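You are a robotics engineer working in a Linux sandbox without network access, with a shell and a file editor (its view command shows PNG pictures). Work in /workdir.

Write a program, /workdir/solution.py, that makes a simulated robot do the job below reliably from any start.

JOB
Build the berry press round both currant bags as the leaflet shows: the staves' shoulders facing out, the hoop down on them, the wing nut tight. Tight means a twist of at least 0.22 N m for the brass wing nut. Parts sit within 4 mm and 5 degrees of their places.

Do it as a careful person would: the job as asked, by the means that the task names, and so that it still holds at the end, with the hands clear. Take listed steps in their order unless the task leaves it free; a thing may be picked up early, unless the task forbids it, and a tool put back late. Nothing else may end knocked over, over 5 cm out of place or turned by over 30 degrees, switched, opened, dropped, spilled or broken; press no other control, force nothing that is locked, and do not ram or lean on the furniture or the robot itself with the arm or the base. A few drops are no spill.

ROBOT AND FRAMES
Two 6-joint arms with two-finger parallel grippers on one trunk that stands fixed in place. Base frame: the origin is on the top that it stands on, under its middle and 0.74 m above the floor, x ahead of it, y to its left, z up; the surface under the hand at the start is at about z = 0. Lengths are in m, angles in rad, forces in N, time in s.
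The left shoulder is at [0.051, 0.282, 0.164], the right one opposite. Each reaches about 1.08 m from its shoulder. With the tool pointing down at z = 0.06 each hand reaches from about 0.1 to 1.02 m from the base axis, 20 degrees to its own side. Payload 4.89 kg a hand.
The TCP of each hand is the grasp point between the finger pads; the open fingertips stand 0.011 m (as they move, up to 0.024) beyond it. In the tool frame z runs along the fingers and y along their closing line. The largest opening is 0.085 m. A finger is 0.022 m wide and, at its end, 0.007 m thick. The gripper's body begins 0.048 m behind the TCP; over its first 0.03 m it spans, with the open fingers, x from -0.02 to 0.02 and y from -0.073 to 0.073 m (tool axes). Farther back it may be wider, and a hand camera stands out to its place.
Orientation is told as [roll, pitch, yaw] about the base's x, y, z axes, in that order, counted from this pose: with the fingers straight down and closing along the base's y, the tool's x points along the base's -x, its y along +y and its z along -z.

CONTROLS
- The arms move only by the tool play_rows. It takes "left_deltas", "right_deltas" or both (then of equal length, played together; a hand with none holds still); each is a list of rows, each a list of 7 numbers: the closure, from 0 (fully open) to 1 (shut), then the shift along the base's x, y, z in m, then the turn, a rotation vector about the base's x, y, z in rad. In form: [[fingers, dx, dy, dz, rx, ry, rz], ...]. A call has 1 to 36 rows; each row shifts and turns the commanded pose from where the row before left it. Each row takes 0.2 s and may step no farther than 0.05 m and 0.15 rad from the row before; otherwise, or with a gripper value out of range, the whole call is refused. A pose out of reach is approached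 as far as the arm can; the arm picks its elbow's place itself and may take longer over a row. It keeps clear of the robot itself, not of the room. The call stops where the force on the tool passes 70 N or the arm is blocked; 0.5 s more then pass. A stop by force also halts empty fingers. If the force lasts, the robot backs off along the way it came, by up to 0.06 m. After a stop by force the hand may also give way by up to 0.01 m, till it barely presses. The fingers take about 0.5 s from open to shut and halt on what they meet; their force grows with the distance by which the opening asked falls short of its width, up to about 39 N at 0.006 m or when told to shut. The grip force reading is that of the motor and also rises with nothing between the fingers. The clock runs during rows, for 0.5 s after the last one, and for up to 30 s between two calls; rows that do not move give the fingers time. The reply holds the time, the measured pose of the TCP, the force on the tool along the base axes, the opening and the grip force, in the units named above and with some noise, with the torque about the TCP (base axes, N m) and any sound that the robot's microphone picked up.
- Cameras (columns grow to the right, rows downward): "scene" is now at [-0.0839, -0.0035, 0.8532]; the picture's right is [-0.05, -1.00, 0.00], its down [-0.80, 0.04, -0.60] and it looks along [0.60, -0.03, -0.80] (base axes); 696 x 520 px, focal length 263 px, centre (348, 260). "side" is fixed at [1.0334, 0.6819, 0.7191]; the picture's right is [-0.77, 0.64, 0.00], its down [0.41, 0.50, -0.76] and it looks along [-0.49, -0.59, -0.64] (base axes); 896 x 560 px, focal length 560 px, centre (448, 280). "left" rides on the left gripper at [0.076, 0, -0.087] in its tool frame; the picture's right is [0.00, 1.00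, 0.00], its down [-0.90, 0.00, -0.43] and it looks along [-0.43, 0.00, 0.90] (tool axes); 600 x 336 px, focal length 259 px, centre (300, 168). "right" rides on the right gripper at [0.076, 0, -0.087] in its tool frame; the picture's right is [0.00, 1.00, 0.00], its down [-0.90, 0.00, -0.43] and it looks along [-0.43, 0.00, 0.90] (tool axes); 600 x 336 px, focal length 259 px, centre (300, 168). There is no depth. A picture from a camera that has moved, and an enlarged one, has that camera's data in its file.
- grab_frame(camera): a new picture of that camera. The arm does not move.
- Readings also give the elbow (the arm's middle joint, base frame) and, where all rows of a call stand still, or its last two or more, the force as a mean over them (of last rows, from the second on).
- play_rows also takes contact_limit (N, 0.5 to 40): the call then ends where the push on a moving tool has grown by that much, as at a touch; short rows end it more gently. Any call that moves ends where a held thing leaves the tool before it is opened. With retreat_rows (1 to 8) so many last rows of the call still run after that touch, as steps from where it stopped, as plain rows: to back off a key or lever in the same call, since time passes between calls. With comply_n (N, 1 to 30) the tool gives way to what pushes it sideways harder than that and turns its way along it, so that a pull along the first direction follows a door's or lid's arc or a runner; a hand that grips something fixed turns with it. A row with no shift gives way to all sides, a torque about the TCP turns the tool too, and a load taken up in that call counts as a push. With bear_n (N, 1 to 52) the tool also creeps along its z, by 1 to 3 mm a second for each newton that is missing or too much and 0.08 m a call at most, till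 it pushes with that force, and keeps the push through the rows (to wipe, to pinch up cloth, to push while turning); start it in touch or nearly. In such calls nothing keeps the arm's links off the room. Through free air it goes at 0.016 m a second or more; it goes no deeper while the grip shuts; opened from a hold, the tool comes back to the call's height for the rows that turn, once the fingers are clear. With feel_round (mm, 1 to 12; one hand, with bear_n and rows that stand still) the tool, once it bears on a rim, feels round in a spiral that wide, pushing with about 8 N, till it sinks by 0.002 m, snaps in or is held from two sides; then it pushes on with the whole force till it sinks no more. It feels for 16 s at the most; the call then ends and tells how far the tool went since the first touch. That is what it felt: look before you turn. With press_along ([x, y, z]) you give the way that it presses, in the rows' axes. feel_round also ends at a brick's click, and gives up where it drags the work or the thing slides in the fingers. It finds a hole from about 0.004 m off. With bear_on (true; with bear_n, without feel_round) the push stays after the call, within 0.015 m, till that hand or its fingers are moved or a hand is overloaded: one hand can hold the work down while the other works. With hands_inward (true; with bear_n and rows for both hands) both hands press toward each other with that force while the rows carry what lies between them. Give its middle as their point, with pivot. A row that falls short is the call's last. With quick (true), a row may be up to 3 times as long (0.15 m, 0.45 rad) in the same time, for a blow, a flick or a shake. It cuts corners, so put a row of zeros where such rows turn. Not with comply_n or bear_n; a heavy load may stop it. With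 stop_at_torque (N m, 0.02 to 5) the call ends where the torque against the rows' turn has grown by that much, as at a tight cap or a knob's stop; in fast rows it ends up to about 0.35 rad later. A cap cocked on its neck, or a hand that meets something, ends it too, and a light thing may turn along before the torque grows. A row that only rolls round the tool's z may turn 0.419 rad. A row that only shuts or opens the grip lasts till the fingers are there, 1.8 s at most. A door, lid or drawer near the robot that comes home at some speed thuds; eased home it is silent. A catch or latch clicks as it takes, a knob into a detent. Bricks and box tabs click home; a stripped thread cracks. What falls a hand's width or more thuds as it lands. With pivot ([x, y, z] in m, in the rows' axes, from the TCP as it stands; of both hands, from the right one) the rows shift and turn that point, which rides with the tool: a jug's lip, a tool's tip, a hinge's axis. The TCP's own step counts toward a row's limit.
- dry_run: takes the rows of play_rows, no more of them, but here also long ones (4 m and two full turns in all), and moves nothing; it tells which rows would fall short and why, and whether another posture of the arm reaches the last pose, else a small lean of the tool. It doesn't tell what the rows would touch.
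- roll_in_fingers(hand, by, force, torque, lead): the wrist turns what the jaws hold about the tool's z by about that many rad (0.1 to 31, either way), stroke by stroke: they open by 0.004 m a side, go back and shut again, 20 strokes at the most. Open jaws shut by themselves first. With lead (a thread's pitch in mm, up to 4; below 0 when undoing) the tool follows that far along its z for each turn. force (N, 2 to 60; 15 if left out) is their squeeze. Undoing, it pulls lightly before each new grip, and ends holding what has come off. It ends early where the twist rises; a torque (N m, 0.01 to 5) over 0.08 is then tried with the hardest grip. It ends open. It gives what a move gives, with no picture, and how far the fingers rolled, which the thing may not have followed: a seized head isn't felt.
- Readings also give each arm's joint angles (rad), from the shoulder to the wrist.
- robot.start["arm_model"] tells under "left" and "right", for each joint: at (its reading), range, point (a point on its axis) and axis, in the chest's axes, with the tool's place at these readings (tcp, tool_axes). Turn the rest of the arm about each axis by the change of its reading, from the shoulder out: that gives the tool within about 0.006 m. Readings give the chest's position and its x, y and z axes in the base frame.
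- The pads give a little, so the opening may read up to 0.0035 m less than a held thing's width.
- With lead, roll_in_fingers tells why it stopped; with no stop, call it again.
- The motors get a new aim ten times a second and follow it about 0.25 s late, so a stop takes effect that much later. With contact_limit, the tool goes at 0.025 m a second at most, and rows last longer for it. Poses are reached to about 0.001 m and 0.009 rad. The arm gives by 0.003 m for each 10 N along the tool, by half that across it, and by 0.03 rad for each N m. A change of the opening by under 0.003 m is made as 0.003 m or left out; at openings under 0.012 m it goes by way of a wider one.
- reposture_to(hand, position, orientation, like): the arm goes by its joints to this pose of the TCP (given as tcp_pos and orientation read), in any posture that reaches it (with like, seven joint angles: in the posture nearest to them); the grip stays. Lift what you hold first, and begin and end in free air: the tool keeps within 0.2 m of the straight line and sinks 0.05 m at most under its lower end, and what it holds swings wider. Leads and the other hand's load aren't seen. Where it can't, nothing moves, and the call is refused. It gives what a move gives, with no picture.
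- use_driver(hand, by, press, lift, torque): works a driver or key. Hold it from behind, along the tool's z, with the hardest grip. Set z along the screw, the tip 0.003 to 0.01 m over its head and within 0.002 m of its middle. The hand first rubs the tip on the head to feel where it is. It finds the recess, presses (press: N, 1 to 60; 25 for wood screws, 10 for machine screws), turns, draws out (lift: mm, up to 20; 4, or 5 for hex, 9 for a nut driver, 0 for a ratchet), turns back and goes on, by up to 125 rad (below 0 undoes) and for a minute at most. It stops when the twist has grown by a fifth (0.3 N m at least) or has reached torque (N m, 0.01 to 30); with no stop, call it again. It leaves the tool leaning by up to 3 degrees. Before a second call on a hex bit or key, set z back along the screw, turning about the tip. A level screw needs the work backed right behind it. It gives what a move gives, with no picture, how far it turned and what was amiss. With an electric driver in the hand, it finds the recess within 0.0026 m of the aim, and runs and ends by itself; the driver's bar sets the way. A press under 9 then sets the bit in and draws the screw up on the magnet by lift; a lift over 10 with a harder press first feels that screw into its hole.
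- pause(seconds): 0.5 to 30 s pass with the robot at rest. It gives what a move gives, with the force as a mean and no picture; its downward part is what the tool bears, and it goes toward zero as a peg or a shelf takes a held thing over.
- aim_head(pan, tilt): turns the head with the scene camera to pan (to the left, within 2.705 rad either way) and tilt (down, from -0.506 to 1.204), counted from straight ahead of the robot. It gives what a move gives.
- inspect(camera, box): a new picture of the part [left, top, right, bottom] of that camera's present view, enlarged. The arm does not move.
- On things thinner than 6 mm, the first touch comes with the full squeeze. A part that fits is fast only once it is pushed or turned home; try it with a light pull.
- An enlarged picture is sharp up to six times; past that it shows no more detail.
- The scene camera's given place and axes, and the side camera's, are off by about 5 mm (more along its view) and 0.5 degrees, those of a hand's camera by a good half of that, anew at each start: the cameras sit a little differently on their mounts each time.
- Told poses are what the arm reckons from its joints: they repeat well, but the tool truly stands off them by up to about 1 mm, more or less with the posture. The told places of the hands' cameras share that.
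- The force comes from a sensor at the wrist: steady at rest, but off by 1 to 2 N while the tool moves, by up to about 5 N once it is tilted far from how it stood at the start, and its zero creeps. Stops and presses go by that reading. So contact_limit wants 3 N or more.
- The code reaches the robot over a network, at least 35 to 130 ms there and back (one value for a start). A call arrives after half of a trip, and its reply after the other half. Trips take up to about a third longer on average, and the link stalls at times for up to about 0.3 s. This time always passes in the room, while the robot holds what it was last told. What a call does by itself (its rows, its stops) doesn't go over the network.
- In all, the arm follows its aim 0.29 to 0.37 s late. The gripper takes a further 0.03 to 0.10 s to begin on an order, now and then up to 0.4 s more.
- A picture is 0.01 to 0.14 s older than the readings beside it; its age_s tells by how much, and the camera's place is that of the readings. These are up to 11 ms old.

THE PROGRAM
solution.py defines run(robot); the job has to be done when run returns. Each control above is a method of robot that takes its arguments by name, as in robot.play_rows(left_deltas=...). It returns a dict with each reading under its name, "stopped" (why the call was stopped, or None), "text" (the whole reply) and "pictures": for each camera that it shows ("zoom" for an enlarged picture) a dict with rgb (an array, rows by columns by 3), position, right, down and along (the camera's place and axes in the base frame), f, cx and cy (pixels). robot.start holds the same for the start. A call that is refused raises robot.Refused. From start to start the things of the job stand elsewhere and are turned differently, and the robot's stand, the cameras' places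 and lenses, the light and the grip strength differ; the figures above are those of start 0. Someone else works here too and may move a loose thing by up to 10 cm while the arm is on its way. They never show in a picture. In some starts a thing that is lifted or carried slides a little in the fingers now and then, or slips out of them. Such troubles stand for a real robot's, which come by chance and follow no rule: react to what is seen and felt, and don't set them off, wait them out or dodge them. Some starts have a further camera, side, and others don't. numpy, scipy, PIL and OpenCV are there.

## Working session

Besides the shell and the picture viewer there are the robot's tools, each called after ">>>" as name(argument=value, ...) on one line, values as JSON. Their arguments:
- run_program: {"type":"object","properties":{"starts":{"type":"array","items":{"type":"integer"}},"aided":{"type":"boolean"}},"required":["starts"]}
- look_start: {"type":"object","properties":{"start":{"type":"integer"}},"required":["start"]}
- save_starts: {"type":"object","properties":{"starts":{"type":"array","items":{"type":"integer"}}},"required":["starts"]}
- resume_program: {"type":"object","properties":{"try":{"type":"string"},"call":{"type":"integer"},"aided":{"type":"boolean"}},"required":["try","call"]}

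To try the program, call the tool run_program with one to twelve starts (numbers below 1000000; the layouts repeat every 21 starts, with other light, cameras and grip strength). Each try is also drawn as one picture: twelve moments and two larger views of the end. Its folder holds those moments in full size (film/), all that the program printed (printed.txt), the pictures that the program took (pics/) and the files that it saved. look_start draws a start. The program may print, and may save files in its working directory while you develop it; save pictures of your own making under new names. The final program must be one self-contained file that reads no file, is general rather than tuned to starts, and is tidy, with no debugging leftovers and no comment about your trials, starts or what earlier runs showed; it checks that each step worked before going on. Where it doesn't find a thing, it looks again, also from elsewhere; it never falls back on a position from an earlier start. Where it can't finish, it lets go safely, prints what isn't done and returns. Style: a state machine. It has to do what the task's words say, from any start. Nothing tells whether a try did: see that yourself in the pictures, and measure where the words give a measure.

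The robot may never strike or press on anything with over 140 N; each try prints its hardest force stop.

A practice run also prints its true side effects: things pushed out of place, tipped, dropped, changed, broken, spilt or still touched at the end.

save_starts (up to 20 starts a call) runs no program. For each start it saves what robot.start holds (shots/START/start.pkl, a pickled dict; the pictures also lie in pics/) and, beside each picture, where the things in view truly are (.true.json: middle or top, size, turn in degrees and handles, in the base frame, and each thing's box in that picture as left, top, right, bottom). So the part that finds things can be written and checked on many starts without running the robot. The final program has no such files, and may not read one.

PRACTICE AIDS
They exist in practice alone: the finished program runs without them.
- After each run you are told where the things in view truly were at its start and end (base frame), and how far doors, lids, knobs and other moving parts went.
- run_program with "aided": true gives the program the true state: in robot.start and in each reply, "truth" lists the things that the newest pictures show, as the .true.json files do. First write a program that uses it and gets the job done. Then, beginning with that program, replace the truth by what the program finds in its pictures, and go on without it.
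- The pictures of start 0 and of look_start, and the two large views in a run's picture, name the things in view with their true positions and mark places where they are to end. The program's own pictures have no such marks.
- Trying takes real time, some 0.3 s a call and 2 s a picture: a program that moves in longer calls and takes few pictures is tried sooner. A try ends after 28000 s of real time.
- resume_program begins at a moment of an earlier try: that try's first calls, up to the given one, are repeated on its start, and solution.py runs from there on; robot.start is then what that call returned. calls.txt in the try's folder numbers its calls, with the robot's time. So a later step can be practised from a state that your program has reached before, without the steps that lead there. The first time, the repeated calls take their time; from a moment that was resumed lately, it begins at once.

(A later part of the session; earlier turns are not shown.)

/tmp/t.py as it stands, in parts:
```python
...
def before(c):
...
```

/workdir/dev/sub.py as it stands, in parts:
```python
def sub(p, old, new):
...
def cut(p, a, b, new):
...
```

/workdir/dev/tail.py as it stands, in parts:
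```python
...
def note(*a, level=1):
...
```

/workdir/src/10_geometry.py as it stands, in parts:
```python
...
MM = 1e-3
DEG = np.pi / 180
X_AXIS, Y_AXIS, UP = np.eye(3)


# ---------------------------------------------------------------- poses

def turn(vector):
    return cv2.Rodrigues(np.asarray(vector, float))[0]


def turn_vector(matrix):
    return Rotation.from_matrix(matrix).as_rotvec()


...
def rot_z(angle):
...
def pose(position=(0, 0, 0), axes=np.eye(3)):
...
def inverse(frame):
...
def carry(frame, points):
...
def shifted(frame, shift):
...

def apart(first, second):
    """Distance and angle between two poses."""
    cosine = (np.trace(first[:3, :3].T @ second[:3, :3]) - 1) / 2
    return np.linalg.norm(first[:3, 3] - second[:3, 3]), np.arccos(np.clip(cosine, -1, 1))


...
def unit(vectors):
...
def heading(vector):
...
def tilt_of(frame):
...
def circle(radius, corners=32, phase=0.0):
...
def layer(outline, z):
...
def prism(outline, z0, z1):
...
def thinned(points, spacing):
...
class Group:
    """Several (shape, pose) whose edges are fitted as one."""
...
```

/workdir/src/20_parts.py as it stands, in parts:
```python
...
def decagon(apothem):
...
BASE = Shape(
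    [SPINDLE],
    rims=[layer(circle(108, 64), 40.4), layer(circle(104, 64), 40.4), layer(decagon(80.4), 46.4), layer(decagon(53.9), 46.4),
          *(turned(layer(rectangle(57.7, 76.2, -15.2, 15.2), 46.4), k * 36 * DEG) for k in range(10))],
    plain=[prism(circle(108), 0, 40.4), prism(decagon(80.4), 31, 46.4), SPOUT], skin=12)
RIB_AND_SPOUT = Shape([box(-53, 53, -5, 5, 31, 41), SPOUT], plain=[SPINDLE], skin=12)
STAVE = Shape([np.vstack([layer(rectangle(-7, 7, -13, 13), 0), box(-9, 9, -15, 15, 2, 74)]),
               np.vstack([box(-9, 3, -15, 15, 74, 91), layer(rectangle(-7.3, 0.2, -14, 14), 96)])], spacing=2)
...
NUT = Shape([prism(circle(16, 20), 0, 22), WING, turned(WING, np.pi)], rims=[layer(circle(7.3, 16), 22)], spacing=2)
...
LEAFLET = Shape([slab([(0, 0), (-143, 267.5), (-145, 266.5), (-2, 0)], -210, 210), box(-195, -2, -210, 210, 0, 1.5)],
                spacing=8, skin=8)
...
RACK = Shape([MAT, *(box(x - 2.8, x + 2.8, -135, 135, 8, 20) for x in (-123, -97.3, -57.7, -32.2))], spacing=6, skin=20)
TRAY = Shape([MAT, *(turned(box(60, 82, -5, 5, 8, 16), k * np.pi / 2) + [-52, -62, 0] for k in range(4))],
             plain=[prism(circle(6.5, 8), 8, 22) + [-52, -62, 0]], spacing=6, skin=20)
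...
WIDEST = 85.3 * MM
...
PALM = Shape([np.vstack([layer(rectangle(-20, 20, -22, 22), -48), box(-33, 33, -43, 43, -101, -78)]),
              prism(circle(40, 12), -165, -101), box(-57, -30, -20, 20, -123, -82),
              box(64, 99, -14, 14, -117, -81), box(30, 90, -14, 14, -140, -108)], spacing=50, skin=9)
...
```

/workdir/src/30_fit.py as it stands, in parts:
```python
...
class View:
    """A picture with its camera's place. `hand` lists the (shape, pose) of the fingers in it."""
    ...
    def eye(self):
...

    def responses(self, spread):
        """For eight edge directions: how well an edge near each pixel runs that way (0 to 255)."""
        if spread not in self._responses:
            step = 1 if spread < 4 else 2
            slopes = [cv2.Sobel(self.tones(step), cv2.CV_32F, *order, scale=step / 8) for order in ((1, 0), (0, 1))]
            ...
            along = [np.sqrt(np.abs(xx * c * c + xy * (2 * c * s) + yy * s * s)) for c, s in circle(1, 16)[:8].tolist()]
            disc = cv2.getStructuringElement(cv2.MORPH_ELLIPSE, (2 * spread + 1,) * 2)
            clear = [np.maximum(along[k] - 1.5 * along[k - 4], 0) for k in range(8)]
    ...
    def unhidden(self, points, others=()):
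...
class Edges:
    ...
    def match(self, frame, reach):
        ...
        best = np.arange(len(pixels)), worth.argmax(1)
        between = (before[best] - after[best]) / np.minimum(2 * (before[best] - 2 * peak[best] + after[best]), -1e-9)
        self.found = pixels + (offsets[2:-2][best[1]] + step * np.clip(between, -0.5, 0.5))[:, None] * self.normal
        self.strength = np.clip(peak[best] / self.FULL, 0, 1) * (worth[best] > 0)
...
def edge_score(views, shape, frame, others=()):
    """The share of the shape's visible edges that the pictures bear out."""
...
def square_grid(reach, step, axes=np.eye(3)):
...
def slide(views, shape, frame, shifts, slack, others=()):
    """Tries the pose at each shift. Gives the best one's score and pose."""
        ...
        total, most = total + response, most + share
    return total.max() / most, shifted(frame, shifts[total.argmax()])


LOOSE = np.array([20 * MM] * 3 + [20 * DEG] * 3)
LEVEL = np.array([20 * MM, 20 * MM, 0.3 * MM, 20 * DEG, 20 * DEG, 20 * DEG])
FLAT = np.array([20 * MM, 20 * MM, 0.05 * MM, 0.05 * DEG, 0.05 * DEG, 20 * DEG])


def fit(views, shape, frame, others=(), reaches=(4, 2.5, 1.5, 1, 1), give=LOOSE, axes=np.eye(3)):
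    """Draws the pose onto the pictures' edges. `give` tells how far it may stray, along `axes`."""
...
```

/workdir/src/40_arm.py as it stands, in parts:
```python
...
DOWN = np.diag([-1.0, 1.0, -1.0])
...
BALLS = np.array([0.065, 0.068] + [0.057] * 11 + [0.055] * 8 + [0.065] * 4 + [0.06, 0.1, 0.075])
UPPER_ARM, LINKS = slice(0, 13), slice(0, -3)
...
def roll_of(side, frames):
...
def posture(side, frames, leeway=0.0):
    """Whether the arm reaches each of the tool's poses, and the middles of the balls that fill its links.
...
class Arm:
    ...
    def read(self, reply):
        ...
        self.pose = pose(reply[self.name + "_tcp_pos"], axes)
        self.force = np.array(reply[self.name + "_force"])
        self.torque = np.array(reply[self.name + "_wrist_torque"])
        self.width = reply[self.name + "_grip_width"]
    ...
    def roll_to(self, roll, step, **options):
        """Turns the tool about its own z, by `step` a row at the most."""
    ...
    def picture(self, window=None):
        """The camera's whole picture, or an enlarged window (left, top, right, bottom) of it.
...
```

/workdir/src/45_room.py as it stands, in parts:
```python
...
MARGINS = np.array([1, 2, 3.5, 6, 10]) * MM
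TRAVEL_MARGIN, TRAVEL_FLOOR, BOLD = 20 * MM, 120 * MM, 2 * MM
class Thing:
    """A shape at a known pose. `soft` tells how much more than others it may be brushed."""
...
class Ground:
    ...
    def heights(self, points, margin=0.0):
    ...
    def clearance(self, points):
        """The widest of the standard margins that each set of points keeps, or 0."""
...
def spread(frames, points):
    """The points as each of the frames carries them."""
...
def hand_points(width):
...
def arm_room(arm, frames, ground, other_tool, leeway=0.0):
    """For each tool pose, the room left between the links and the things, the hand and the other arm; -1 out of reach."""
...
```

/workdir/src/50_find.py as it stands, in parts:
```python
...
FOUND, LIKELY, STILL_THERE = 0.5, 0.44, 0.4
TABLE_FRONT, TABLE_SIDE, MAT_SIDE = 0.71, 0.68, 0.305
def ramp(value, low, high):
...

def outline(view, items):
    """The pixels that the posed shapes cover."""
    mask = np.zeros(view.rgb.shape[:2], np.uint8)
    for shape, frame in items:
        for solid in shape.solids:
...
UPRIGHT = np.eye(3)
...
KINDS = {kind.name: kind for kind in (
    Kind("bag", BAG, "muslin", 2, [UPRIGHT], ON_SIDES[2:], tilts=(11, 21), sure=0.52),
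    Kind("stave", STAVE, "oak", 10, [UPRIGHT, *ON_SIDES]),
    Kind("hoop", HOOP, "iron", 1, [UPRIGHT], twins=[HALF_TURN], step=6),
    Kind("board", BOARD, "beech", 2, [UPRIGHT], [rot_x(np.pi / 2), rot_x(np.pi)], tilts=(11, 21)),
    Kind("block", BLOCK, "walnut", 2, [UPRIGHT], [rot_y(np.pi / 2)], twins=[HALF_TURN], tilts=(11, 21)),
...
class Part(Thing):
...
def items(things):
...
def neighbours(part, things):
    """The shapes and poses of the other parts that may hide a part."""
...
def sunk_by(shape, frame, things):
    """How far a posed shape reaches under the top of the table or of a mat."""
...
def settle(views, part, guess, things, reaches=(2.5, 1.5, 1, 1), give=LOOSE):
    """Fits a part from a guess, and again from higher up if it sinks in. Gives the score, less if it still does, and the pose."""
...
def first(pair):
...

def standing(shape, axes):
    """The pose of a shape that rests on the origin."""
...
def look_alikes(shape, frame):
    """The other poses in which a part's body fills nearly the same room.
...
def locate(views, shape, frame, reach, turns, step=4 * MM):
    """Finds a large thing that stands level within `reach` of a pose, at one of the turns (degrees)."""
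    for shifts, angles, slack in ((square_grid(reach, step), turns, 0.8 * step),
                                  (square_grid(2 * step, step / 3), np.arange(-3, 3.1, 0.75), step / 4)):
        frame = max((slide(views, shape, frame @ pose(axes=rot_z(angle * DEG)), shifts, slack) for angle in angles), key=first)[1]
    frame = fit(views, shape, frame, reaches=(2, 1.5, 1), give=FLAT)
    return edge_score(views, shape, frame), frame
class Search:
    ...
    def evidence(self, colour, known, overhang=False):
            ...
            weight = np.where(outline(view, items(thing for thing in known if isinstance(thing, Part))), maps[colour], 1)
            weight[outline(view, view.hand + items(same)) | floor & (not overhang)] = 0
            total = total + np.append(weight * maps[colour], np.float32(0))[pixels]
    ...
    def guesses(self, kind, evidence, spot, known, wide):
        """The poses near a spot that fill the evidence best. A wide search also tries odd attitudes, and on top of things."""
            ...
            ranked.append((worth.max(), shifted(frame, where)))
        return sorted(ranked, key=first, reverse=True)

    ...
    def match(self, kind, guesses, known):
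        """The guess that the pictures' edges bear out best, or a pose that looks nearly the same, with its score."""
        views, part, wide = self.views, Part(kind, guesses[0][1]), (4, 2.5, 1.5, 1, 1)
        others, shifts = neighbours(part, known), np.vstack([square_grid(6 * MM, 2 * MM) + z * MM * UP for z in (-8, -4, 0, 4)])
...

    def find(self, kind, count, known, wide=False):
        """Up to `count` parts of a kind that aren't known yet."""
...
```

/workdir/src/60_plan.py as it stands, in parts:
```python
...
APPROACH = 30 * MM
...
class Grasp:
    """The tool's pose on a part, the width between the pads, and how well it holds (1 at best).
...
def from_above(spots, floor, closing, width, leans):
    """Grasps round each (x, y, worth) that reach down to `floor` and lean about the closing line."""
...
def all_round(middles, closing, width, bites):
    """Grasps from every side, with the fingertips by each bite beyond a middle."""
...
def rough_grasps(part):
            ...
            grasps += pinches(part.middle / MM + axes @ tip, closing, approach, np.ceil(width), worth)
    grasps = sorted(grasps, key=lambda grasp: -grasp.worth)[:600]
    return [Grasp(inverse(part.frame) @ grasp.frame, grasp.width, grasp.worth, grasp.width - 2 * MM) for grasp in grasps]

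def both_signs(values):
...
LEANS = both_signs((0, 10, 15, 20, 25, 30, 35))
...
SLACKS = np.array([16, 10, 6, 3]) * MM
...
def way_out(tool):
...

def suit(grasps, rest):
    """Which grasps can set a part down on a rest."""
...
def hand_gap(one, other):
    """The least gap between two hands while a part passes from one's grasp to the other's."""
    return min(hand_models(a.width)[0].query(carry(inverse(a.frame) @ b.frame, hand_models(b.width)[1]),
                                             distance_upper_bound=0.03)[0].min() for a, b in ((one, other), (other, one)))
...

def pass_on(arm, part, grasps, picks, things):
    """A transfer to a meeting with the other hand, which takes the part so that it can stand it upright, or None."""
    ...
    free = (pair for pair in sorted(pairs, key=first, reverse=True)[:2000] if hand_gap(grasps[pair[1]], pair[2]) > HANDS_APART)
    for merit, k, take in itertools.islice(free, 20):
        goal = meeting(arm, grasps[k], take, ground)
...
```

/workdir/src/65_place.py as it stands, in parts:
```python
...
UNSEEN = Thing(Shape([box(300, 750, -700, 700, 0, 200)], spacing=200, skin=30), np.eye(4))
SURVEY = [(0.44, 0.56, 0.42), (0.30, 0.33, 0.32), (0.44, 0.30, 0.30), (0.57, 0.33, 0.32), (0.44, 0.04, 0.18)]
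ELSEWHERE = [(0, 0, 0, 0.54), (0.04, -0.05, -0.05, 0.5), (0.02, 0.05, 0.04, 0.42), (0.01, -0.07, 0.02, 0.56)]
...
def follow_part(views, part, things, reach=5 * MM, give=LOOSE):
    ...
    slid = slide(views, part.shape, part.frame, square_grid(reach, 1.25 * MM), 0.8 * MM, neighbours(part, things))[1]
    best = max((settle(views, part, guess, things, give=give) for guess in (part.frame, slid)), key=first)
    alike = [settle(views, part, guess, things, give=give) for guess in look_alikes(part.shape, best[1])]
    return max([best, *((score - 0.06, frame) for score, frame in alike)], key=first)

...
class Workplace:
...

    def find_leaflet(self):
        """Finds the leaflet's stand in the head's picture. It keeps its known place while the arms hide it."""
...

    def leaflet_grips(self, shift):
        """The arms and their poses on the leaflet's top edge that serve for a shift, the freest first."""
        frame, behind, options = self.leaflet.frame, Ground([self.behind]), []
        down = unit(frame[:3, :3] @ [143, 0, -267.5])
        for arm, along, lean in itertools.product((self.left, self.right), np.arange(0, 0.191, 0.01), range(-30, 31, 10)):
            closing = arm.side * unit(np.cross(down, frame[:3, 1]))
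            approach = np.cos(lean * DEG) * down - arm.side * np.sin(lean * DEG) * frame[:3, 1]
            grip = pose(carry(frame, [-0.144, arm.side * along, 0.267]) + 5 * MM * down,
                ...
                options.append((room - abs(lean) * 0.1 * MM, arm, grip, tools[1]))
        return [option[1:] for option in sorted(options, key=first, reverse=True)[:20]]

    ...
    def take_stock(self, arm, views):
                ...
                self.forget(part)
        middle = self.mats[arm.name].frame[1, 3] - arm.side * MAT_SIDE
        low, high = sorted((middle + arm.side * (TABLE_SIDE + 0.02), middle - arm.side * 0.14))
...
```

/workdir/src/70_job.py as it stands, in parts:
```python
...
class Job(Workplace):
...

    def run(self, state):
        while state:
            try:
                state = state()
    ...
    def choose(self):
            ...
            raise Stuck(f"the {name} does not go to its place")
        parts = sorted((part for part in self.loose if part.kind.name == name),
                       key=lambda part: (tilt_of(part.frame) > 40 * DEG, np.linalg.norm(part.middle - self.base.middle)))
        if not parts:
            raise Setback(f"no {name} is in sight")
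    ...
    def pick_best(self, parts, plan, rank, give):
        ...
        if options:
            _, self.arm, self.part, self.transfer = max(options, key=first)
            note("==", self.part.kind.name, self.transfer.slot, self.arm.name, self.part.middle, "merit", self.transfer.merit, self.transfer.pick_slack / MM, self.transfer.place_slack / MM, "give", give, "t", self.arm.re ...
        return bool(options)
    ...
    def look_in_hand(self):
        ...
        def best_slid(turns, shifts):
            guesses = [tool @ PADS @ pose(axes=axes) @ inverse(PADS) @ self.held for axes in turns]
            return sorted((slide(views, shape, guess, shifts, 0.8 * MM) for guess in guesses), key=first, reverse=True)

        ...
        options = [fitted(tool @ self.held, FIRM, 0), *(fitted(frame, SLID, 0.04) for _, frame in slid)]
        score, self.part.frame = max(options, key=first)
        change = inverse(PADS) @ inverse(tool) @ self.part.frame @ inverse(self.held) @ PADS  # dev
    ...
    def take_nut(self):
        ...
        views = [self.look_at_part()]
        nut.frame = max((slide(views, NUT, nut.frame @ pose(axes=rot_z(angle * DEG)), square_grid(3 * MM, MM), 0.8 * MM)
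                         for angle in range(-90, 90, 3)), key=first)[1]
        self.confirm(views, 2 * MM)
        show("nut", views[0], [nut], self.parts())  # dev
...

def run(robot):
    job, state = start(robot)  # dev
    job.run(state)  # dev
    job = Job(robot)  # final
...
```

```bash
cd /workdir && for f in src/*.py; do grep -v '# dev$' $f | awk -v f=$(basename $f) 'length($0)>120 {print f": "$0}'; done
```

```text
20_parts.py:     rims=[layer(circle(108, 64), 40.4), layer(circle(104, 64), 40.4), layer(decagon(80.4), 46.4), layer(decagon(53.9), 46.4),
20_parts.py: PLATE = Shape([box(-42.7, 42.7, -17.8, 17.8, 0, 6), prism(circle(16, 20), 6, 18)], rims=[layer(circle(7.5, 16), 18)], spacing=2)
30_fit.py:             self._responses[spread] = np.stack([cv2.dilate((255 * c / (c + 0.02)).astype(np.uint8), disc) for c in clear])
40_arm.py:         self.parking, self.waiting = pose([0.34, 0.56 * self.side, 0.48], DOWN), pose([0.40, 0.26 * self.side, 0.42], DOWN)
40_arm.py:         """Shuts the fingers and tells whether they have the part. Wide ones reach out as they shut, so they stop short if not."""
45_room.py:     """For each tool pose, the room left between the links and the things, the hand and the other arm; -1 out of reach."""
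45_room.py:     own = np.linalg.norm(spread(frames, PALM.corners)[:, :, None] - balls[:, None, UPPER_ARM], axis=3) - BALLS[UPPER_ARM]
45_room.py:     other = np.linalg.norm(balls[:, :, None] - posture(-arm.side, other_tool[None])[1][0], axis=3) - BALLS[:, None] - BALLS
50_find.py:             "iron": ramp(warm, -0.95, -0.8) * ramp(warm, -0.3, -0.45) * ramp(green, 0.03, -0.02) * ramp(light, 0.2, -0.1),
50_find.py:     over = [np.all(np.abs(carry(inverse(mat.frame), points)[:, :2]) < half, axis=1) for mat in things if mat.shape in (RACK, TRAY)]
50_find.py:     """Fits a part from a guess, and again from higher up if it sinks in. Gives the score, less if it still does, and the pose."""
50_find.py:     depth, toward = sunk_by(shape, frame, things), np.mean([view.eye for view in views], axis=0) - carry(frame, shape.middle)
50_find.py:         frame = fit(views, shape, shifted(frame, depth * toward / max(toward[2], 0.05)), others, reaches, np.minimum(give, LEVEL))
50_find.py:         if unit(view.eye - points[0]) @ guess[:3, 2] > 0.4 and (view.holds(pixels) & view.unhidden(points, others)).mean() > 0.8:
50_find.py:         frame = max((slide(views, shape, frame @ pose(axes=rot_z(angle * DEG)), shifts, slack) for angle in angles), key=first)[1]
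50_find.py:         same = [thing for thing in known if thing.shape is LEAFLET or isinstance(thing, Part) and thing.kind.colour in alike]
50_find.py:             weight = np.where(outline(view, items(thing for thing in known if isinstance(thing, Part))), maps[colour], 1)
50_find.py:         """The poses near a spot that fill the evidence best. A wide search also tries odd attitudes, and on top of things."""
50_find.py:         return sorted((slide(self.views, kind.shape, frame, shifts, 2.5 * MM) for frame in frames), key=first, reverse=True)[:8]
50_find.py:         others, shifts = neighbours(part, known), np.vstack([square_grid(6 * MM, 2 * MM) + z * MM * UP for z in (-8, -4, 0, 4)])
50_find.py:         slid = sorted((slide(views, kind.shape, frame, shifts, 1.2 * MM, others) for _, frame in guesses[:40]), key=first, reverse=True)
50_find.py:         alike = [slide(views, kind.shape, frame, lengthwise, MM, others)[1] for frame in (best, *look_alikes(kind.shape, best))]
60_plan.py:     for yaw, lean, aside, bite in itertools.product(range(0, 180, 10), (-30, 0, 30), (-24, -12, 0, 12, 24), (9, 15, 21, 27)):
60_plan.py:             worth = (width / np.ptp(strip[:, 1])) ** 4 * np.exp(bite / 40 - width / 30 - abs(aside) / 40 - abs(lean) / 100)
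60_plan.py:     return [Grasp(inverse(part.frame) @ grasp.frame, grasp.width, grasp.worth, grasp.width - 2 * MM) for grasp in grasps]
60_plan.py:     "block": facing_in(from_above([(x, 0, 1.2 - abs(x) / 100) for x in both_signs((20, 23, 27, 31))], 5, Y_AXIS, 24, LEANS), 0.3),
60_plan.py:     "plate": [grasp for yaw in range(0, 180, 36) for grasp in from_above([(0, 0, 1)], 7.5, rot_z(yaw * DEG)[1], 31, [0])],
60_plan.py:     "bag": all_round([(x, 29, 35) for x in (-15, 0, 15)], Y_AXIS, 43.6, (-18, -8)) + all_round([(0, 28, 35)], UP, 70, (0, 8)),
60_plan.py:     "board": (all_round([(x, 28, 20) for x in (-25, 0, 25)], Y_AXIS, 14, (0, 5)) + all_round([(0, 28, 14)], UP, 28, (0, 6))
60_plan.py:               + all_round([(-30, 14, 6), (0, 14, 6), (30, 14, 6), (-18, 45, 6), (0, 48, 6), (18, 45, 6)], UP, 12, (0, 4))),
60_plan.py:     "block": [grasp for closing in (Y_AXIS, UP) for grasp in all_round([(x, 0, 12) for x in (-25, 0, 25)], closing, 24, (0, 6))],
60_plan.py:     """For each tool pose, how freely the hand opens and leaves (0: not at all, 1: easily), and the opening's best slack."""
60_plan.py:             room = np.min([closed, *(ground.clearance(spread(frames[index], hand_points(opening))) for frames in (tools, backed))], 0)
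60_plan.py:         alike = sum(np.dot(apart(grasps[k].frame, failed.frame), (1 / 0.02, 1 / 0.6)) < 1 for failed in part.failed_grasps)
60_plan.py:     points = carry(inverse(frame), np.vstack([carry(shifted(tool, share * APPROACH * way_out(tool)), points) for share in (0, 0.4, 1)]))
60_plan.py:     spots = np.array([(x, middle + arm.side * y, 0) for x in np.arange(0.36, 0.62, 0.015) for y in np.arange(0.12, 0.52, 0.015)])
60_plan.py:     crowd = sum(np.maximum(ground.heights(spots[:, None] + layer(circle(reach, 48), 0), MARGINS[-1]) - 0.03, 0).mean(1) / reach
60_plan.py:     cost = crowd + 0.3 * np.linalg.norm(spots[:, :2] - [0.52, middle + 0.3 * arm.side], axis=1) - 0.2 * np.mean(fits, axis=0)
60_plan.py:         if len(chosen) < count and any(fit[k] for fit in fits) and all(np.linalg.norm(spots[k] - spots[j]) > 0.05 for j in chosen):
60_plan.py:                                              distance_upper_bound=0.03)[0].min() for a, b in ((one, other), (other, one)))
60_plan.py:     reached = np.all([posture(each.side, frames, -0.2)[0] for each, tools in sides for frames in (tools, tools @ DRAWN_BACK)], 0)
60_plan.py:                and ground.depth(spread(np.array([tools[k], tools[k] @ DRAWN_BACK]), hand_points(WIDEST)), TRAVEL_MARGIN).max() < -0.02
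60_plan.py:     takes = [grasp for grasp in itertools.compress(takes, suit(takes, UPRIGHT)) if free_to_pass(grasp, np.eye(4), SLACKS[1])]
60_plan.py:     worths = np.max([np.zeros(len(takes)), *(rated(arm.other, spot, takes, ground, SLACKS[1:2])[0] for spot in spots)], axis=0)
60_plan.py:              for k in holds for take, worth in zip(takes, worths) if worth > 0 and take.frame[:3, 2] @ grasps[k].frame[:3, 2] < 0.4]
60_plan.py:     free = (pair for pair in sorted(pairs, key=first, reverse=True)[:2000] if hand_gap(grasps[pair[1]], pair[2]) > HANDS_APART)
65_place.py:     """Fits a part near where it was. Gives the score and the pose, which is turned round if that fits clearly better."""
65_place.py:     return max(frame @ SOCKET_TURNS, key=lambda option: slide(views, RIB_AND_SPOUT, option, square_grid(2 * MM, MM), MM)[0])
65_place.py:         for arm, along, lean in itertools.product((self.left, self.right), np.arange(0, 0.191, 0.01), range(-30, 31, 10)):
65_place.py:             if arm.side * (2 * frame[1, 3] + shift[1]) <= 0.02 and arm_room(arm, tools, behind, arm.other.pose).min() > 0:
65_place.py:         return Group([(BASE, np.eye(4)), *((STAVE, PLACES[name][slot]) for name, slot in self.built if name == "stave")])
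65_place.py:         score, frame = locate(views[-3:], self.basket(), pose([0.48, 0, 0]), 0.2, range(0, 360 if self.built else 36, 6))
65_place.py:         frame = max((slide(views, NUT, place @ pose(axes=rot_z(angle * DEG)), heights, MM) for angle in range(0, 180, 5)), key=first)[1]
65_place.py:         doubles = [other for other in self.loose if other.kind is part.kind and np.linalg.norm(other.middle - part.middle) < 15 * MM]
65_place.py:         score, part.frame = follow_part(views, part, [other for other in self.parts() if other not in doubles], 2.5 * MM, SETTLED)
65_place.py:         self.mats[arm.name] = Thing(shape, locate(views, shape, pose([0.51, 0.31 * arm.side, 0]), 0.16, range(-14, 15, 2))[1])
70_job.py:         """Slides the leaflet between the shoulders, where the upper arms pass it on both sides, or off a part beside it."""
70_job.py:                        key=lambda part: (tilt_of(part.frame) > 40 * DEG, np.linalg.norm(part.middle - self.base.middle)))
70_job.py:         aims = {slot: self.base.frame @ PLACES[kind.name][slot] @ WAYS[kind.name].aim for slot in self.open_slots(kind.name)}
70_job.py:         """Measures the part in close views, of which the newest has to show it by itself. Tells whether it fits beyond doubt."""
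70_job.py:             return edge_score(views, shape, frame) - doubt * (1 + sideways + shift / (20 * MM) + angle / (30 * DEG)), frame
70_job.py:         twists = [rot_y(swing * DEG) @ turn(twist * DEG * self.held[:3, 2]) for swing in (-4, 0, 4) for twist in range(-15, 16, 3)]
70_job.py:             transfer.goal = transfer.goal @ pose(axes=rot_z(STROKE - roll_of(arm.side, transfer.goal @ inverse(self.held))))
70_job.py:             stopped = arm.roll_to(-STROKE, 0.165 if self.over_seat() < 3.5 * MM else 0.35, bear_n=3, stop_at_torque=SNUG)
70_job.py:         undone = [f"fitting the {name}" for name in KINDS if self.open_slots(name)] + ["tightening the nut"] * (not self.tight)
```

```bash
cd /workdir && ./build.sh && cp solution.py /tmp/old_dev.py && rm -rf /tmp/src_old && cp -r src /tmp/src_old && mkdir -p dev/keep && cp -r src dev/keep/src_040 && cat > /tmp/p.py <<'EOF'
exec(open('/workdir/dev/sub.py').read())
G,P,F,A,R,N,L,W,J=('10_geometry.py','20_parts.py','30_fit.py','40_arm.py','45_room.py','50_find.py','60_plan.py','65_place.py','70_job.py')
# geometry
sub(G,'''def apart(first, second):
    """Distance and angle between two poses."""
    cosine = (np.trace(first[:3, :3].T @ second[:3, :3]) - 1) / 2
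    return np.linalg.norm(first[:3, 3] - second[:3, 3]), np.arccos(np.clip(cosine, -1, 1))''','''def apart(one, other):
    """Distance and angle between two poses."""
    cosine = (np.trace(one[:3, :3].T @ other[:3, :3]) - 1) / 2
    return np.linalg.norm(one[:3, 3] - other[:3, 3]), np.arccos(np.clip(cosine, -1, 1))''')
sub(G,'''X_AXIS, Y_AXIS, UP = np.eye(3)

''','''X_AXIS, Y_AXIS, UP = np.eye(3)


def best_of(options):
    """The best of some tuples that each begin with a score."""
    return max(options, key=lambda option: option[0])


def best_first(options):
    return sorted(options, key=lambda option: option[0], reverse=True)

''')
# parts
sub(P,'''    rims=[layer(circle(108, 64), 40.4), layer(circle(104, 64), 40.4), layer(decagon(80.4), 46.4), layer(decagon(53.9), 46.4),
''','''    rims=[layer(circle(108, 64), 40.4), layer(circle(104, 64), 40.4),
          layer(decagon(80.4), 46.4), layer(decagon(53.9), 46.4),
''')
sub(P,'''prism(circle(16, 20), 6, 18)], rims=''','''prism(circle(16, 20), 6, 18)],
              rims=''')
# fit
sub(F,'''    def responses(self, spread):
        """For eight edge directions: how well an edge near each pixel runs that way (0 to 255)."""
        if spread not in self._responses:
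            step = 1 if spread < 4 else 2''','''    def responses(self, radius):
        """For eight edge directions: how well an edge within a radius of each pixel runs that way (0 to 255)."""
        if radius not in self._responses:
            step = 1 if radius < 4 else 2''')
sub(F,'(2 * spread + 1,)','(2 * radius + 1,)')
sub(F,'''            self._responses[spread] = np.stack([cv2.dilate((255 * c / (c + 0.02)).astype(np.uint8), disc) for c in clear])
        return self._responses[spread]''','''            levels = [(255 * edge / (edge + 0.02)).astype(np.uint8) for edge in clear]
            self._responses[radius] = np.stack([cv2.dilate(level, disc) for level in levels])
        return self._responses[radius]''')
sub(F,'        between = (before[best]','        subpixel = (before[best]')
sub(F,'np.clip(between, -0.5, 0.5)','np.clip(subpixel, -0.5, 0.5)')
sub(F,'''    return total.max() / most, shifted(frame, shifts[total.argmax()])
''','''    return total.max() / most, shifted(frame, shifts[total.argmax()])


def slide_and_turn(views, shape, frame, angles, shifts, slack):
    """The best pose of those at each turn about the shape's own z (degrees) and each shift."""
    return best_of(slide(views, shape, frame @ pose(axes=rot_z(angle * DEG)), shifts, slack) for angle in angles)[1]
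''')
# arm
sub(A,'''        self.parking, self.waiting = pose([0.34, 0.56 * self.side, 0.48], DOWN), pose([0.40, 0.26 * self.side, 0.42], DOWN)
''','''        self.parking = pose([0.34, 0.56 * self.side, 0.48], DOWN)
        self.waiting = pose([0.40, 0.26 * self.side, 0.42], DOWN)
''')
sub(A,'''        """Shuts the fingers and tells whether they have the part. Wide ones reach out as they shut, so they stop short if not."""
''','''        """Shuts the fingers and tells whether they have the part.

        Wide fingers reach out as they shut, so they stop short where they meet nothing.
        """
''')
sub(A,'''        self.force = np.array(reply[self.name + "_force"])
''','''        self.force = np.array(reply[self.name + "_force"])  # dev
''')
# room
sub(R,'''    """For each tool pose, the room left between the links and the things, the hand and the other arm; -1 out of reach."""
''','''    """For each tool pose, the room between the links and the things, the hand and the other arm; -1 out of reach."""
''')
sub(R,'''    own = np.linalg.norm(spread(frames, PALM.corners)[:, :, None] - balls[:, None, UPPER_ARM], axis=3) - BALLS[UPPER_ARM]
    other = np.linalg.norm(balls[:, :, None] - posture(-arm.side, other_tool[None])[1][0], axis=3) - BALLS[:, None] - BALLS
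''','''    palm, other_balls = spread(frames, PALM.corners), posture(-arm.side, other_tool[None])[1][0]
    own = np.linalg.norm(palm[:, :, None] - balls[:, None, UPPER_ARM], axis=3) - BALLS[UPPER_ARM]
    other = np.linalg.norm(balls[:, :, None] - other_balls, axis=3) - BALLS[:, None] - BALLS
''')
# find
sub(N,'''ramp(warm, -0.3, -0.45) * ramp(green, 0.03, -0.02) * ramp(light, 0.2, -0.1),''','''ramp(warm, -0.3, -0.45)
                     * ramp(green, 0.03, -0.02) * ramp(light, 0.2, -0.1)),''')
sub(N,'''"iron": ramp(warm, -0.95''','''"iron": (ramp(warm, -0.95''')
sub(N,'''def outline(view, items):
    """The pixels that the posed shapes cover."""
    mask = np.zeros(view.rgb.shape[:2], np.uint8)
    for shape, frame in items:''','''def covered(view, posed):
    """The pixels that the posed shapes cover."""
    mask = np.zeros(view.rgb.shape[:2], np.uint8)
    for shape, frame in posed:''')
sub(N,'''    over = [np.all(np.abs(carry(inverse(mat.frame), points)[:, :2]) < half, axis=1) for mat in things if mat.shape in (RACK, TRAY)]
''','''    over = [np.all(np.abs(carry(inverse(mat.frame), points)[:, :2]) < half, axis=1)
            for mat in things if mat.shape in (RACK, TRAY)]
''')
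cut(N,'''    """Fits a part from a guess, and again''','def standing(','''    """Fits a part from a guess, and again from higher up if it sinks in.

    Gives the score, which is less if it still does, and the pose.
    """
    shape, others = part.shape, neighbours(part, things)
    frame = fit(views, shape, guess, others, reaches, give)
    depth = sunk_by(shape, frame, things)
    if depth > 4 * MM:
        toward = np.mean([view.eye for view in views], axis=0) - carry(frame, shape.middle)
        higher = shifted(frame, depth * toward / max(toward[2], 0.05))
        frame = fit(views, shape, higher, others, reaches, np.minimum(give, LEVEL))
    return edge_score(views, shape, frame, others) - 0.25 * ramp(sunk_by(shape, frame, things), 4 * MM, 10 * MM), frame


''')
sub(N,'''        if unit(view.eye - points[0]) @ guess[:3, 2] > 0.4 and (view.holds(pixels) & view.unhidden(points, others)).mean() > 0.8:
''','''        facing = unit(view.eye - points[0]) @ guess[:3, 2] > 0.4
        if facing and (view.holds(pixels) & view.unhidden(points, others)).mean() > 0.8:
''')
sub(N,'''    for shifts, angles, slack in ((square_grid(reach, step), turns, 0.8 * step),
                                  (square_grid(2 * step, step / 3), np.arange(-3, 3.1, 0.75), step / 4)):
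        frame = max((slide(views, shape, frame @ pose(axes=rot_z(angle * DEG)), shifts, slack) for angle in angles), key=first)[1]
''','''    frame = slide_and_turn(views, shape, frame, turns, square_grid(reach, step), 0.8 * step)
    frame = slide_and_turn(views, shape, frame, np.arange(-3, 3.1, 0.75), square_grid(2 * step, step / 3), step / 4)
''')
sub(N,'''        same = [thing for thing in known if thing.shape is LEAFLET or isinstance(thing, Part) and thing.kind.colour in alike]
''','''        parts = [thing for thing in known if isinstance(thing, Part)]
        same = [thing for thing in known if thing.shape is LEAFLET or thing in parts and thing.kind.colour in alike]
''')
sub(N,'''outline(view, items(thing for thing in known if isinstance(thing, Part)))''','covered(view, items(parts))')
sub(N,'weight[outline(view,','weight[covered(view,')
sub(N,'''        """The poses near a spot that fill the evidence best. A wide search also tries odd attitudes, and on top of things."""
''','''        """The poses near a spot that fill the evidence best. A wide search also tries odd attitudes and heights."""
''')
sub(N,'return sorted(ranked, key=first, reverse=True)','return best_first(ranked)')
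sub(N,'''sorted((slide(self.views, kind.shape, frame, shifts, 2.5 * MM) for frame in frames), key=first, reverse=True)[:8]''','''best_first(slide(self.views, kind.shape, frame, shifts, 2.5 * MM) for frame in frames)[:8]''')
cut(N,'''        views, part, wide = self.views, Part(kind''','    def find(self','''        views, shape, part, wide = self.views, kind.shape, Part(kind, guesses[0][1]), (4, 2.5, 1.5, 1, 1)
        others = neighbours(part, known)
        shifts = np.vstack([square_grid(6 * MM, 2 * MM) + z * MM * UP for z in (-8, -4, 0, 4)])
        slid = best_first(slide(views, shape, frame, shifts, 1.2 * MM, others) for _, frame in guesses[:40])
        rough = best_of(settle(views, part, frame, known, (3, 2, 1.5)) for _, frame in slid[:6])[1]
        score, best = settle(views, part, rough, known, wide)
        lengthwise = np.outer(np.arange(-24, 25, 1.5) * MM, best[:3, 2])
        alike = [slide(views, shape, frame, lengthwise, MM, others)[1] for frame in (best, *look_alikes(shape, best))]
        return best_of([(score, best), *(settle(views, part, frame, known, wide) for frame in alike)])

''')
# plan
sub(L,'''    for yaw, lean, aside, bite in itertools.product(range(0, 180, 10), (-30, 0, 30), (-24, -12, 0, 12, 24), (9, 15, 21, 27)):''',
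 '''    for yaw, lean, aside, bite in itertools.product(range(0, 180, 10), (-30, 0, 30), range(-24, 25, 12), range(9, 28, 6)):'''.replace("itertools.product(range(0, 180, 10), (-30, 0, 30), range(-24, 25, 12), range(9, 28, 6))","itertools.product(range(0, 180, 10), (-30, 0, 30),\n                                                    (-24, -12, 0, 12, 24), (9, 15, 21, 27))"))
sub(L,'''            worth = (width / np.ptp(strip[:, 1])) ** 4 * np.exp(bite / 40 - width / 30 - abs(aside) / 40 - abs(lean) / 100)
''','''            firmness = np.exp(bite / 40 - width / 30 - abs(aside) / 40 - abs(lean) / 100)
            worth = (width / np.ptp(strip[:, 1])) ** 4 * firmness
''')
sub(L,'''    grasps = sorted(grasps, key=lambda grasp: -grasp.worth)[:600]
    return [Grasp(inverse(part.frame) @ grasp.frame, grasp.width, grasp.worth, grasp.width - 2 * MM) for grasp in grasps]''',
'''    return [Grasp(inverse(part.frame) @ grasp.frame, grasp.width, grasp.worth, grasp.width - 2 * MM)
            for grasp in sorted(grasps, key=lambda grasp: -grasp.worth)[:600]]''')
sub(L,'''both_signs((20, 23, 27, 31))], 5, Y_AXIS, 24, LEANS), 0.3),''','''both_signs((20, 23, 27, 31))],
                                  5, Y_AXIS, 24, LEANS), others=0.3),''')
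sub(L,'''for yaw in range(0, 180, 36) for grasp in from_above(''','''for yaw in range(0, 180, 36)
              for grasp in from_above(''')
sub(L,'''    "bag": all_round([(x, 29, 35) for x in (-15, 0, 15)], Y_AXIS, 43.6, (-18, -8)) + all_round([(0, 28, 35)], UP, 70, (0, 8)),''',
'''    "bag": (all_round([(x, 29, 35) for x in (-15, 0, 15)], Y_AXIS, 43.6, (-18, -8))
            + all_round([(0, 28, 35)], UP, 70, (0, 8))),''')
sub(L,'''Y_AXIS, 14, (0, 5)) + all_round([(0, 28, 14)], UP, 28, (0, 6))
              + all_round([(0, 31.9, 6)], Y_AXIS, 47.8, (0, 4))
              + all_round([(-30, 14, 6), (0, 14, 6), (30, 14, 6), (-18, 45, 6), (0, 48, 6), (18, 45, 6)], UP, 12, (0, 4))),''',
'''Y_AXIS, 14, (0, 5))
              + all_round([(0, 28, 14)], UP, 28, (0, 6)) + all_round([(0, 31.9, 6)], Y_AXIS, 47.8, (0, 4))
              + all_round([(-30, 14, 6), (0, 14, 6), (30, 14, 6)], UP, 12, (0, 4))
              + all_round([(-18, 45, 6), (0, 48, 6), (18, 45, 6)], UP, 12, (0, 4))),''')
sub(L,'''for closing in (Y_AXIS, UP) for grasp in all_round(''','''for closing in (Y_AXIS, UP)
              for grasp in all_round(''')
sub(L,'''    """For each tool pose, how freely the hand opens and leaves (0: not at all, 1: easily), and the opening's best slack."""''',
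 '''    """For each tool pose, how freely the hand opens and leaves (0: not at all, 1: easily), and with what slack."""''')
sub(L,'''            room = np.min([closed, *(ground.clearance(spread(frames[index], hand_points(opening))) for frames in (tools, backed))], 0)
''','''            opened = [ground.clearance(spread(frames[index], hand_points(opening))) for frames in (tools, backed)]
            room = np.min([closed, *opened], axis=0)
''')
sub(L,'''        alike = sum(np.dot(apart(grasps[k].frame, failed.frame), (1 / 0.02, 1 / 0.6)) < 1 for failed in part.failed_grasps)
''','''        alike = sum(np.dot(apart(grasps[k].frame, failed.frame), (1 / 0.02, 1 / 0.6)) < 1
                    for failed in part.failed_grasps)
''')
sub(L,'''    points = carry(inverse(frame), np.vstack([carry(shifted(tool, share * APPROACH * way_out(tool)), points) for share in (0, 0.4, 1)]))
''','''    swept = [carry(shifted(tool, share * APPROACH * way_out(tool)), points) for share in (0, 0.4, 1)]
    points = carry(inverse(frame), np.vstack(swept))
''')
cut(L,'''    spots = np.array([(x, middle + arm.side''','def suit(','''    spots = np.array([(x, middle + arm.side * y, 0)
                      for x in np.arange(0.36, 0.62, 0.015) for y in np.arange(0.12, 0.52, 0.015)])
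    spots[:, 2] = ground.heights(spots)
    frames = [standing(shape, rot_z(yaw * DEG) @ rest) for yaw in range(0, 360, 30)]

    def level_under(frame):
        under = spots[:, None] + thinned(carry(frame, shape.skin) * [1, 1, 0], 4 * MM)
        rise = ground.heights(under, MARGINS[-1]).max(1) - MARGINS[-1] - ground.heights(under).min(1)
        return (rise < MM) & (spots[:, 2] < 10 * MM)

    def crowding(reach):
        around = ground.heights(spots[:, None] + layer(circle(reach, 48), 0), MARGINS[-1])
        return np.maximum(around - 0.03, 0).mean(1) / reach

    fits, chosen = np.array([level_under(frame) for frame in frames]), []
    remote = np.linalg.norm(spots[:, :2] - [0.52, middle + 0.3 * arm.side], axis=1)
    for k in np.argsort(sum(map(crowding, (0.04, 0.07, 0.1, 0.14))) + 0.3 * remote - 0.2 * fits.mean(0)):
        if len(chosen) < count and fits[:, k].any() and all(np.linalg.norm(spots[k] - spots[j]) > 0.05 for j in chosen):
            chosen.append(k)
    return [[shifted(frame, spots[k]) for frame in itertools.compress(frames, fits[:, k])] for k in chosen]


''')
cut(L,'''    return min(hand_models(a.width)[0]''','def pass_on(','''    def gap(still, moving):
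        swept = carry(inverse(still.frame) @ moving.frame, hand_models(moving.width)[1])
        return hand_models(still.width)[0].query(swept, distance_upper_bound=0.03)[0].min()

    return min(gap(one, other), gap(other, one))


def meeting(arm, hold, take, ground):
    """A pose of the part at which both arms reach their grasps and can draw back from them, or None."""
    def free(each, tool, other_tool):
        tools = np.array([tool, tool @ DRAWN_BACK])
        return (arm_room(each, tools[1:], ground, other_tool)[0] > 10 * MM
                and ground.depth(spread(tools, hand_points(WIDEST)), TRAVEL_MARGIN).max() < -0.02)

    holds, takes = MEETINGS @ hold.frame, MEETINGS @ take.frame
    reached = np.all([posture(each.side, frames, -0.2)[0] for each, tools in ((arm, holds), (arm.other, takes))
                      for frames in (tools, tools @ DRAWN_BACK)], axis=0)
    awkward = np.maximum(holds[:, 2, 2], takes[:, 2, 2]) + MEETINGS[:, 2, 3]
    for k in sorted(np.flatnonzero(reached), key=awkward.__getitem__)[:150]:
        if free(arm, holds[k], takes[k]) and free(arm.other, takes[k], holds[k]):
            return MEETINGS[k]
    return None


''')
cut(L,'''    takes = [grasp for grasp in itertools.compress(takes''','    for merit, k, take in','''    takes = [take for take in itertools.compress(takes, suit(takes, UPRIGHT))
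             if free_to_pass(take, np.eye(4), SLACKS[1])]
    spots = [goals[k] for goals in free_poses(arm.other, ground, part.shape, UPRIGHT, 1) for k in (0, len(goals) // 2)]
    ratings = [rated(arm.other, spot, takes, ground, SLACKS[1:2])[0] for spot in spots]
    worths = np.max([np.zeros(len(takes)), *ratings], axis=0)
    pairs = [(picks[0][k] * worth * take.worth * (1 - take.frame[2, 2]) / 2, k, take)
             for k in holds for take, worth in zip(takes, worths)
             if worth > 0 and take.frame[:3, 2] @ grasps[k].frame[:3, 2] < 0.4]
    free = (pair for pair in best_first(pairs)[:2000] if hand_gap(grasps[pair[1]], pair[2]) > HANDS_APART)
''')
# place
sub(W,'''    """Fits a part near where it was. Gives the score and the pose, which is turned round if that fits clearly better."""''',
 '''    """Fits a part near where it was, turned round if that fits clearly better. Gives the score and the pose."""''')
sub(W,'max((settle(views, part, guess, things, give=give) for guess in (part.frame, slid)), key=first)','best_of(settle(views, part, guess, things, give=give) for guess in (part.frame, slid))')
sub(W,'max([best, *((score - 0.06, frame) for score, frame in alike)], key=first)','best_of([best, *((score - 0.06, frame) for score, frame in alike)])')
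sub(W,'''    return max(frame @ SOCKET_TURNS, key=lambda option: slide(views, RIB_AND_SPOUT, option, square_grid(2 * MM, MM), MM)[0])''',
'''    shifts = square_grid(2 * MM, MM)
    return max(frame @ SOCKET_TURNS, key=lambda option: slide(views, RIB_AND_SPOUT, option, shifts, MM)[0])''')
cut(W,'    def find_leaflet(self):','    def leaflet_grips(','''    def glance_at_leaflet(self):
        """The score and the pose of the leaflet's stand in the head's picture."""
        view = View(self.robot.grab_frame(camera="scene")["pictures"]["scene"])
        shifts = square_grid(0.17, 5 * MM)
        slid = best_first(slide([view], LEAFLET, pose([0.27, 0, 0], rot_z(angle * DEG)), shifts, 4 * MM)
                          for angle in range(-20, 21, 2))
        fits = [fit([view], LEAFLET, frame, reaches=(8, 5, 3, 3), give=FLAT) for _, frame in slid[:4]]
        return slid[0][0], max(fits, key=lambda frame: edge_score([view], LEAFLET, frame))

    def find_leaflet(self):
        """Finds the leaflet's stand, turning the head if need be. Once known, it keeps its place while hidden."""
        score, frame = self.glance_at_leaflet()
        for pan, tilt in GLANCES:
            if score < FOUND and self.leaflet is None:
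                self.robot.aim_head(pan=pan, tilt=tilt)
                score, frame = best_of([(score, frame), self.glance_at_leaflet()])
        if score > FOUND or self.leaflet is None:
            self.leaflet = Thing(LEAFLET, frame, soft=0)
        note("leaflet", score, self.leaflet.frame[:2, 3], heading(self.leaflet.frame[:, 0]) / DEG)  # dev

''')
sub(W,'''SURVEY = [(0.44''','''GLANCES = [(0.3, 1.1), (-0.3, 1.1), (0.0, 0.95)]
SURVEY = [(0.44''')
sub(W,'''        down = unit(frame[:3, :3] @ [143, 0, -267.5])
        for arm, along, lean in itertools.product((self.left, self.right), np.arange(0, 0.191, 0.01), range(-30, 31, 10)):
''','''        down = unit(frame[:3, :3] @ [143, 0, -267.5])
        arms = [arm for arm in (self.left, self.right) if arm.side * (2 * frame[1, 3] + shift[1]) <= 0.02]
        for arm, along, lean in itertools.product(arms, np.arange(0, 0.191, 0.01), range(-30, 31, 10)):
''')
sub(W,'if arm.side * (2 * frame[1, 3] + shift[1]) <= 0.02 and arm_room(','if arm_room(')
sub(W,'sorted(options, key=first, reverse=True)[:20]','best_first(options)[:20]')
sub(W,'''        return Group([(BASE, np.eye(4)), *((STAVE, PLACES[name][slot]) for name, slot in self.built if name == "stave")])''',
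'''        staves = [(STAVE, PLACES[name][slot]) for name, slot in self.built if name == "stave"]
        return Group([(BASE, np.eye(4)), *staves])''')
sub(W,'''        score, frame = locate(views[-3:], self.basket(), pose([0.48, 0, 0]), 0.2, range(0, 360 if self.built else 36, 6))''',
'''        turns = range(0, 360 if self.built else 36, 6)
        score, frame = locate(views[-3:], self.basket(), pose([0.48, 0, 0]), 0.2, turns)''')
sub(W,'''max((slide(views, NUT, place @ pose(axes=rot_z(angle * DEG)), heights, MM) for angle in range(0, 180, 5)), key=first)[1]''',
'''slide_and_turn(views, NUT, place, range(0, 180, 5), heights, MM)''')
sub(W,'''        doubles = [other for other in self.loose if other.kind is part.kind and np.linalg.norm(other.middle - part.middle) < 15 * MM]
        score, part.frame = follow_part(views, part, [other for other in self.parts() if other not in doubles], 2.5 * MM, SETTLED)
''','''        doubles = [other for other in self.loose
                   if other.kind is part.kind and np.linalg.norm(other.middle - part.middle) < 15 * MM]
        others = [other for other in self.parts() if other not in doubles]
        score, part.frame = follow_part(views, part, others, 2.5 * MM, SETTLED)
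''')
sub(W,'''        self.mats[arm.name] = Thing(shape, locate(views, shape, pose([0.51, 0.31 * arm.side, 0]), 0.16, range(-14, 15, 2))[1])
''','''        _, frame = locate(views, shape, pose([0.51, 0.31 * arm.side, 0]), 0.16, range(-14, 15, 2))
        self.mats[arm.name] = Thing(shape, frame)
''')
sub(W,'middle = self.mats[arm.name].frame[1, 3] - arm.side * MAT_SIDE','middle = frame[1, 3] - arm.side * MAT_SIDE')
# job
sub(J,'''        """Slides the leaflet between the shoulders, where the upper arms pass it on both sides, or off a part beside it."""''',
'''        """Slides the leaflet between the shoulders, where both upper arms pass it, or off a part beside it."""''')
sub(J,'''        parts = sorted((part for part in self.loose if part.kind.name == name),
                       key=lambda part: (tilt_of(part.frame) > 40 * DEG, np.linalg.norm(part.middle - self.base.middle)))
''','''        parts = [part for part in self.loose if part.kind.name == name]
        parts.sort(key=lambda part: (tilt_of(part.frame) > 40 * DEG, np.linalg.norm(part.middle - self.base.middle)))
''')
sub(J,'= max(options, key=first)\n            note("=="','= best_of(options)\n            note("=="')
sub(J,'''        aims = {slot: self.base.frame @ PLACES[kind.name][slot] @ WAYS[kind.name].aim for slot in self.open_slots(kind.name)}
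''','''        aims = {slot: self.base.frame @ PLACES[kind.name][slot] @ WAYS[kind.name].aim
                for slot in self.open_slots(kind.name)}
''')
sub(J,'''        """Measures the part in close views, of which the newest has to show it by itself. Tells whether it fits beyond doubt."""''',
'''        """Measures the part in close views, of which the newest has to show it by itself. Tells if it is sure."""''')
sub(J,'''            return edge_score(views, shape, frame) - doubt * (1 + sideways + shift / (20 * MM) + angle / (30 * DEG)), frame
''','''            oddness = 1 + sideways + shift / (20 * MM) + angle / (30 * DEG)
            return edge_score(views, shape, frame) - doubt * oddness, frame
''')
sub(J,'sorted((slide(views, shape, guess, shifts, 0.8 * MM) for guess in guesses), key=first, reverse=True)','best_first(slide(views, shape, guess, shifts, 0.8 * MM) for guess in guesses)')
sub(J,'''self.held[:3, 2]) for swing in (-4, 0, 4)''','''self.held[:3, 2])
                  for swing in (-4, 0, 4)''')
sub(J,'score, self.part.frame = max(options, key=first)','score, self.part.frame = best_of(options)')
sub(J,'''            transfer.goal = transfer.goal @ pose(axes=rot_z(STROKE - roll_of(arm.side, transfer.goal @ inverse(self.held))))
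''','''            wound_up = STROKE - roll_of(arm.side, transfer.goal @ inverse(self.held))
            transfer.goal = transfer.goal @ pose(axes=rot_z(wound_up))
''')
sub(J,'''        nut.frame = max((slide(views, NUT, nut.frame @ pose(axes=rot_z(angle * DEG)), square_grid(3 * MM, MM), 0.8 * MM)
                         for angle in range(-90, 90, 3)), key=first)[1]
''','''        nut.frame = slide_and_turn(views, NUT, nut.frame, range(-90, 90, 3), square_grid(3 * MM, MM), 0.8 * MM)
''')
sub(J,'''            stopped = arm.roll_to(-STROKE, 0.165 if self.over_seat() < 3.5 * MM else 0.35, bear_n=3, stop_at_torque=SNUG)
''','''            step = 0.165 if self.over_seat() < 3.5 * MM else 0.35
            stopped = arm.roll_to(-STROKE, step, bear_n=3, stop_at_torque=SNUG)
''')
cut(J,'''        undone = [f"fitting''','\n\ndef run(robot)','''        undone = [f"fitting the {name}" for name in KINDS if self.open_slots(name)]
        if not self.tight:
            undone.append("tightening the nut")
        if self.leaflet is not None and np.linalg.norm(self.leaflet.frame[:3, 3] - self.leaflet_home) > 0.04:
            undone.append("sliding the leaflet back")
        if undone or self.trouble:
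            print(f"Not done: {', '.join(undone) or 'the last check'} ({self.trouble or 'no arm has a way'}).")
        else:
            print("The press is built and its nut is tight.")
''')
sub(J,'''    def run(self, state):
''','''    def run(self, state):
        """Runs from state to state. Whatever goes wrong leads to `recover`, and in the end to the report."""
''')
EOF
python /tmp/p.py && ./build.sh final && grep -n 'key=first\|first(' solution.py | grep -v best_first; awk 'length($0)>120 {print NR": "$0}' solution.py; python dev/names.py; grep -n 'key=first\|[^_]first\b' dev/tail.py
```

```text
2460 solution.py
2431 solution.py
unused globals ['flush', 'run']
unused attrs []
unknown attrs ['FULL']
```

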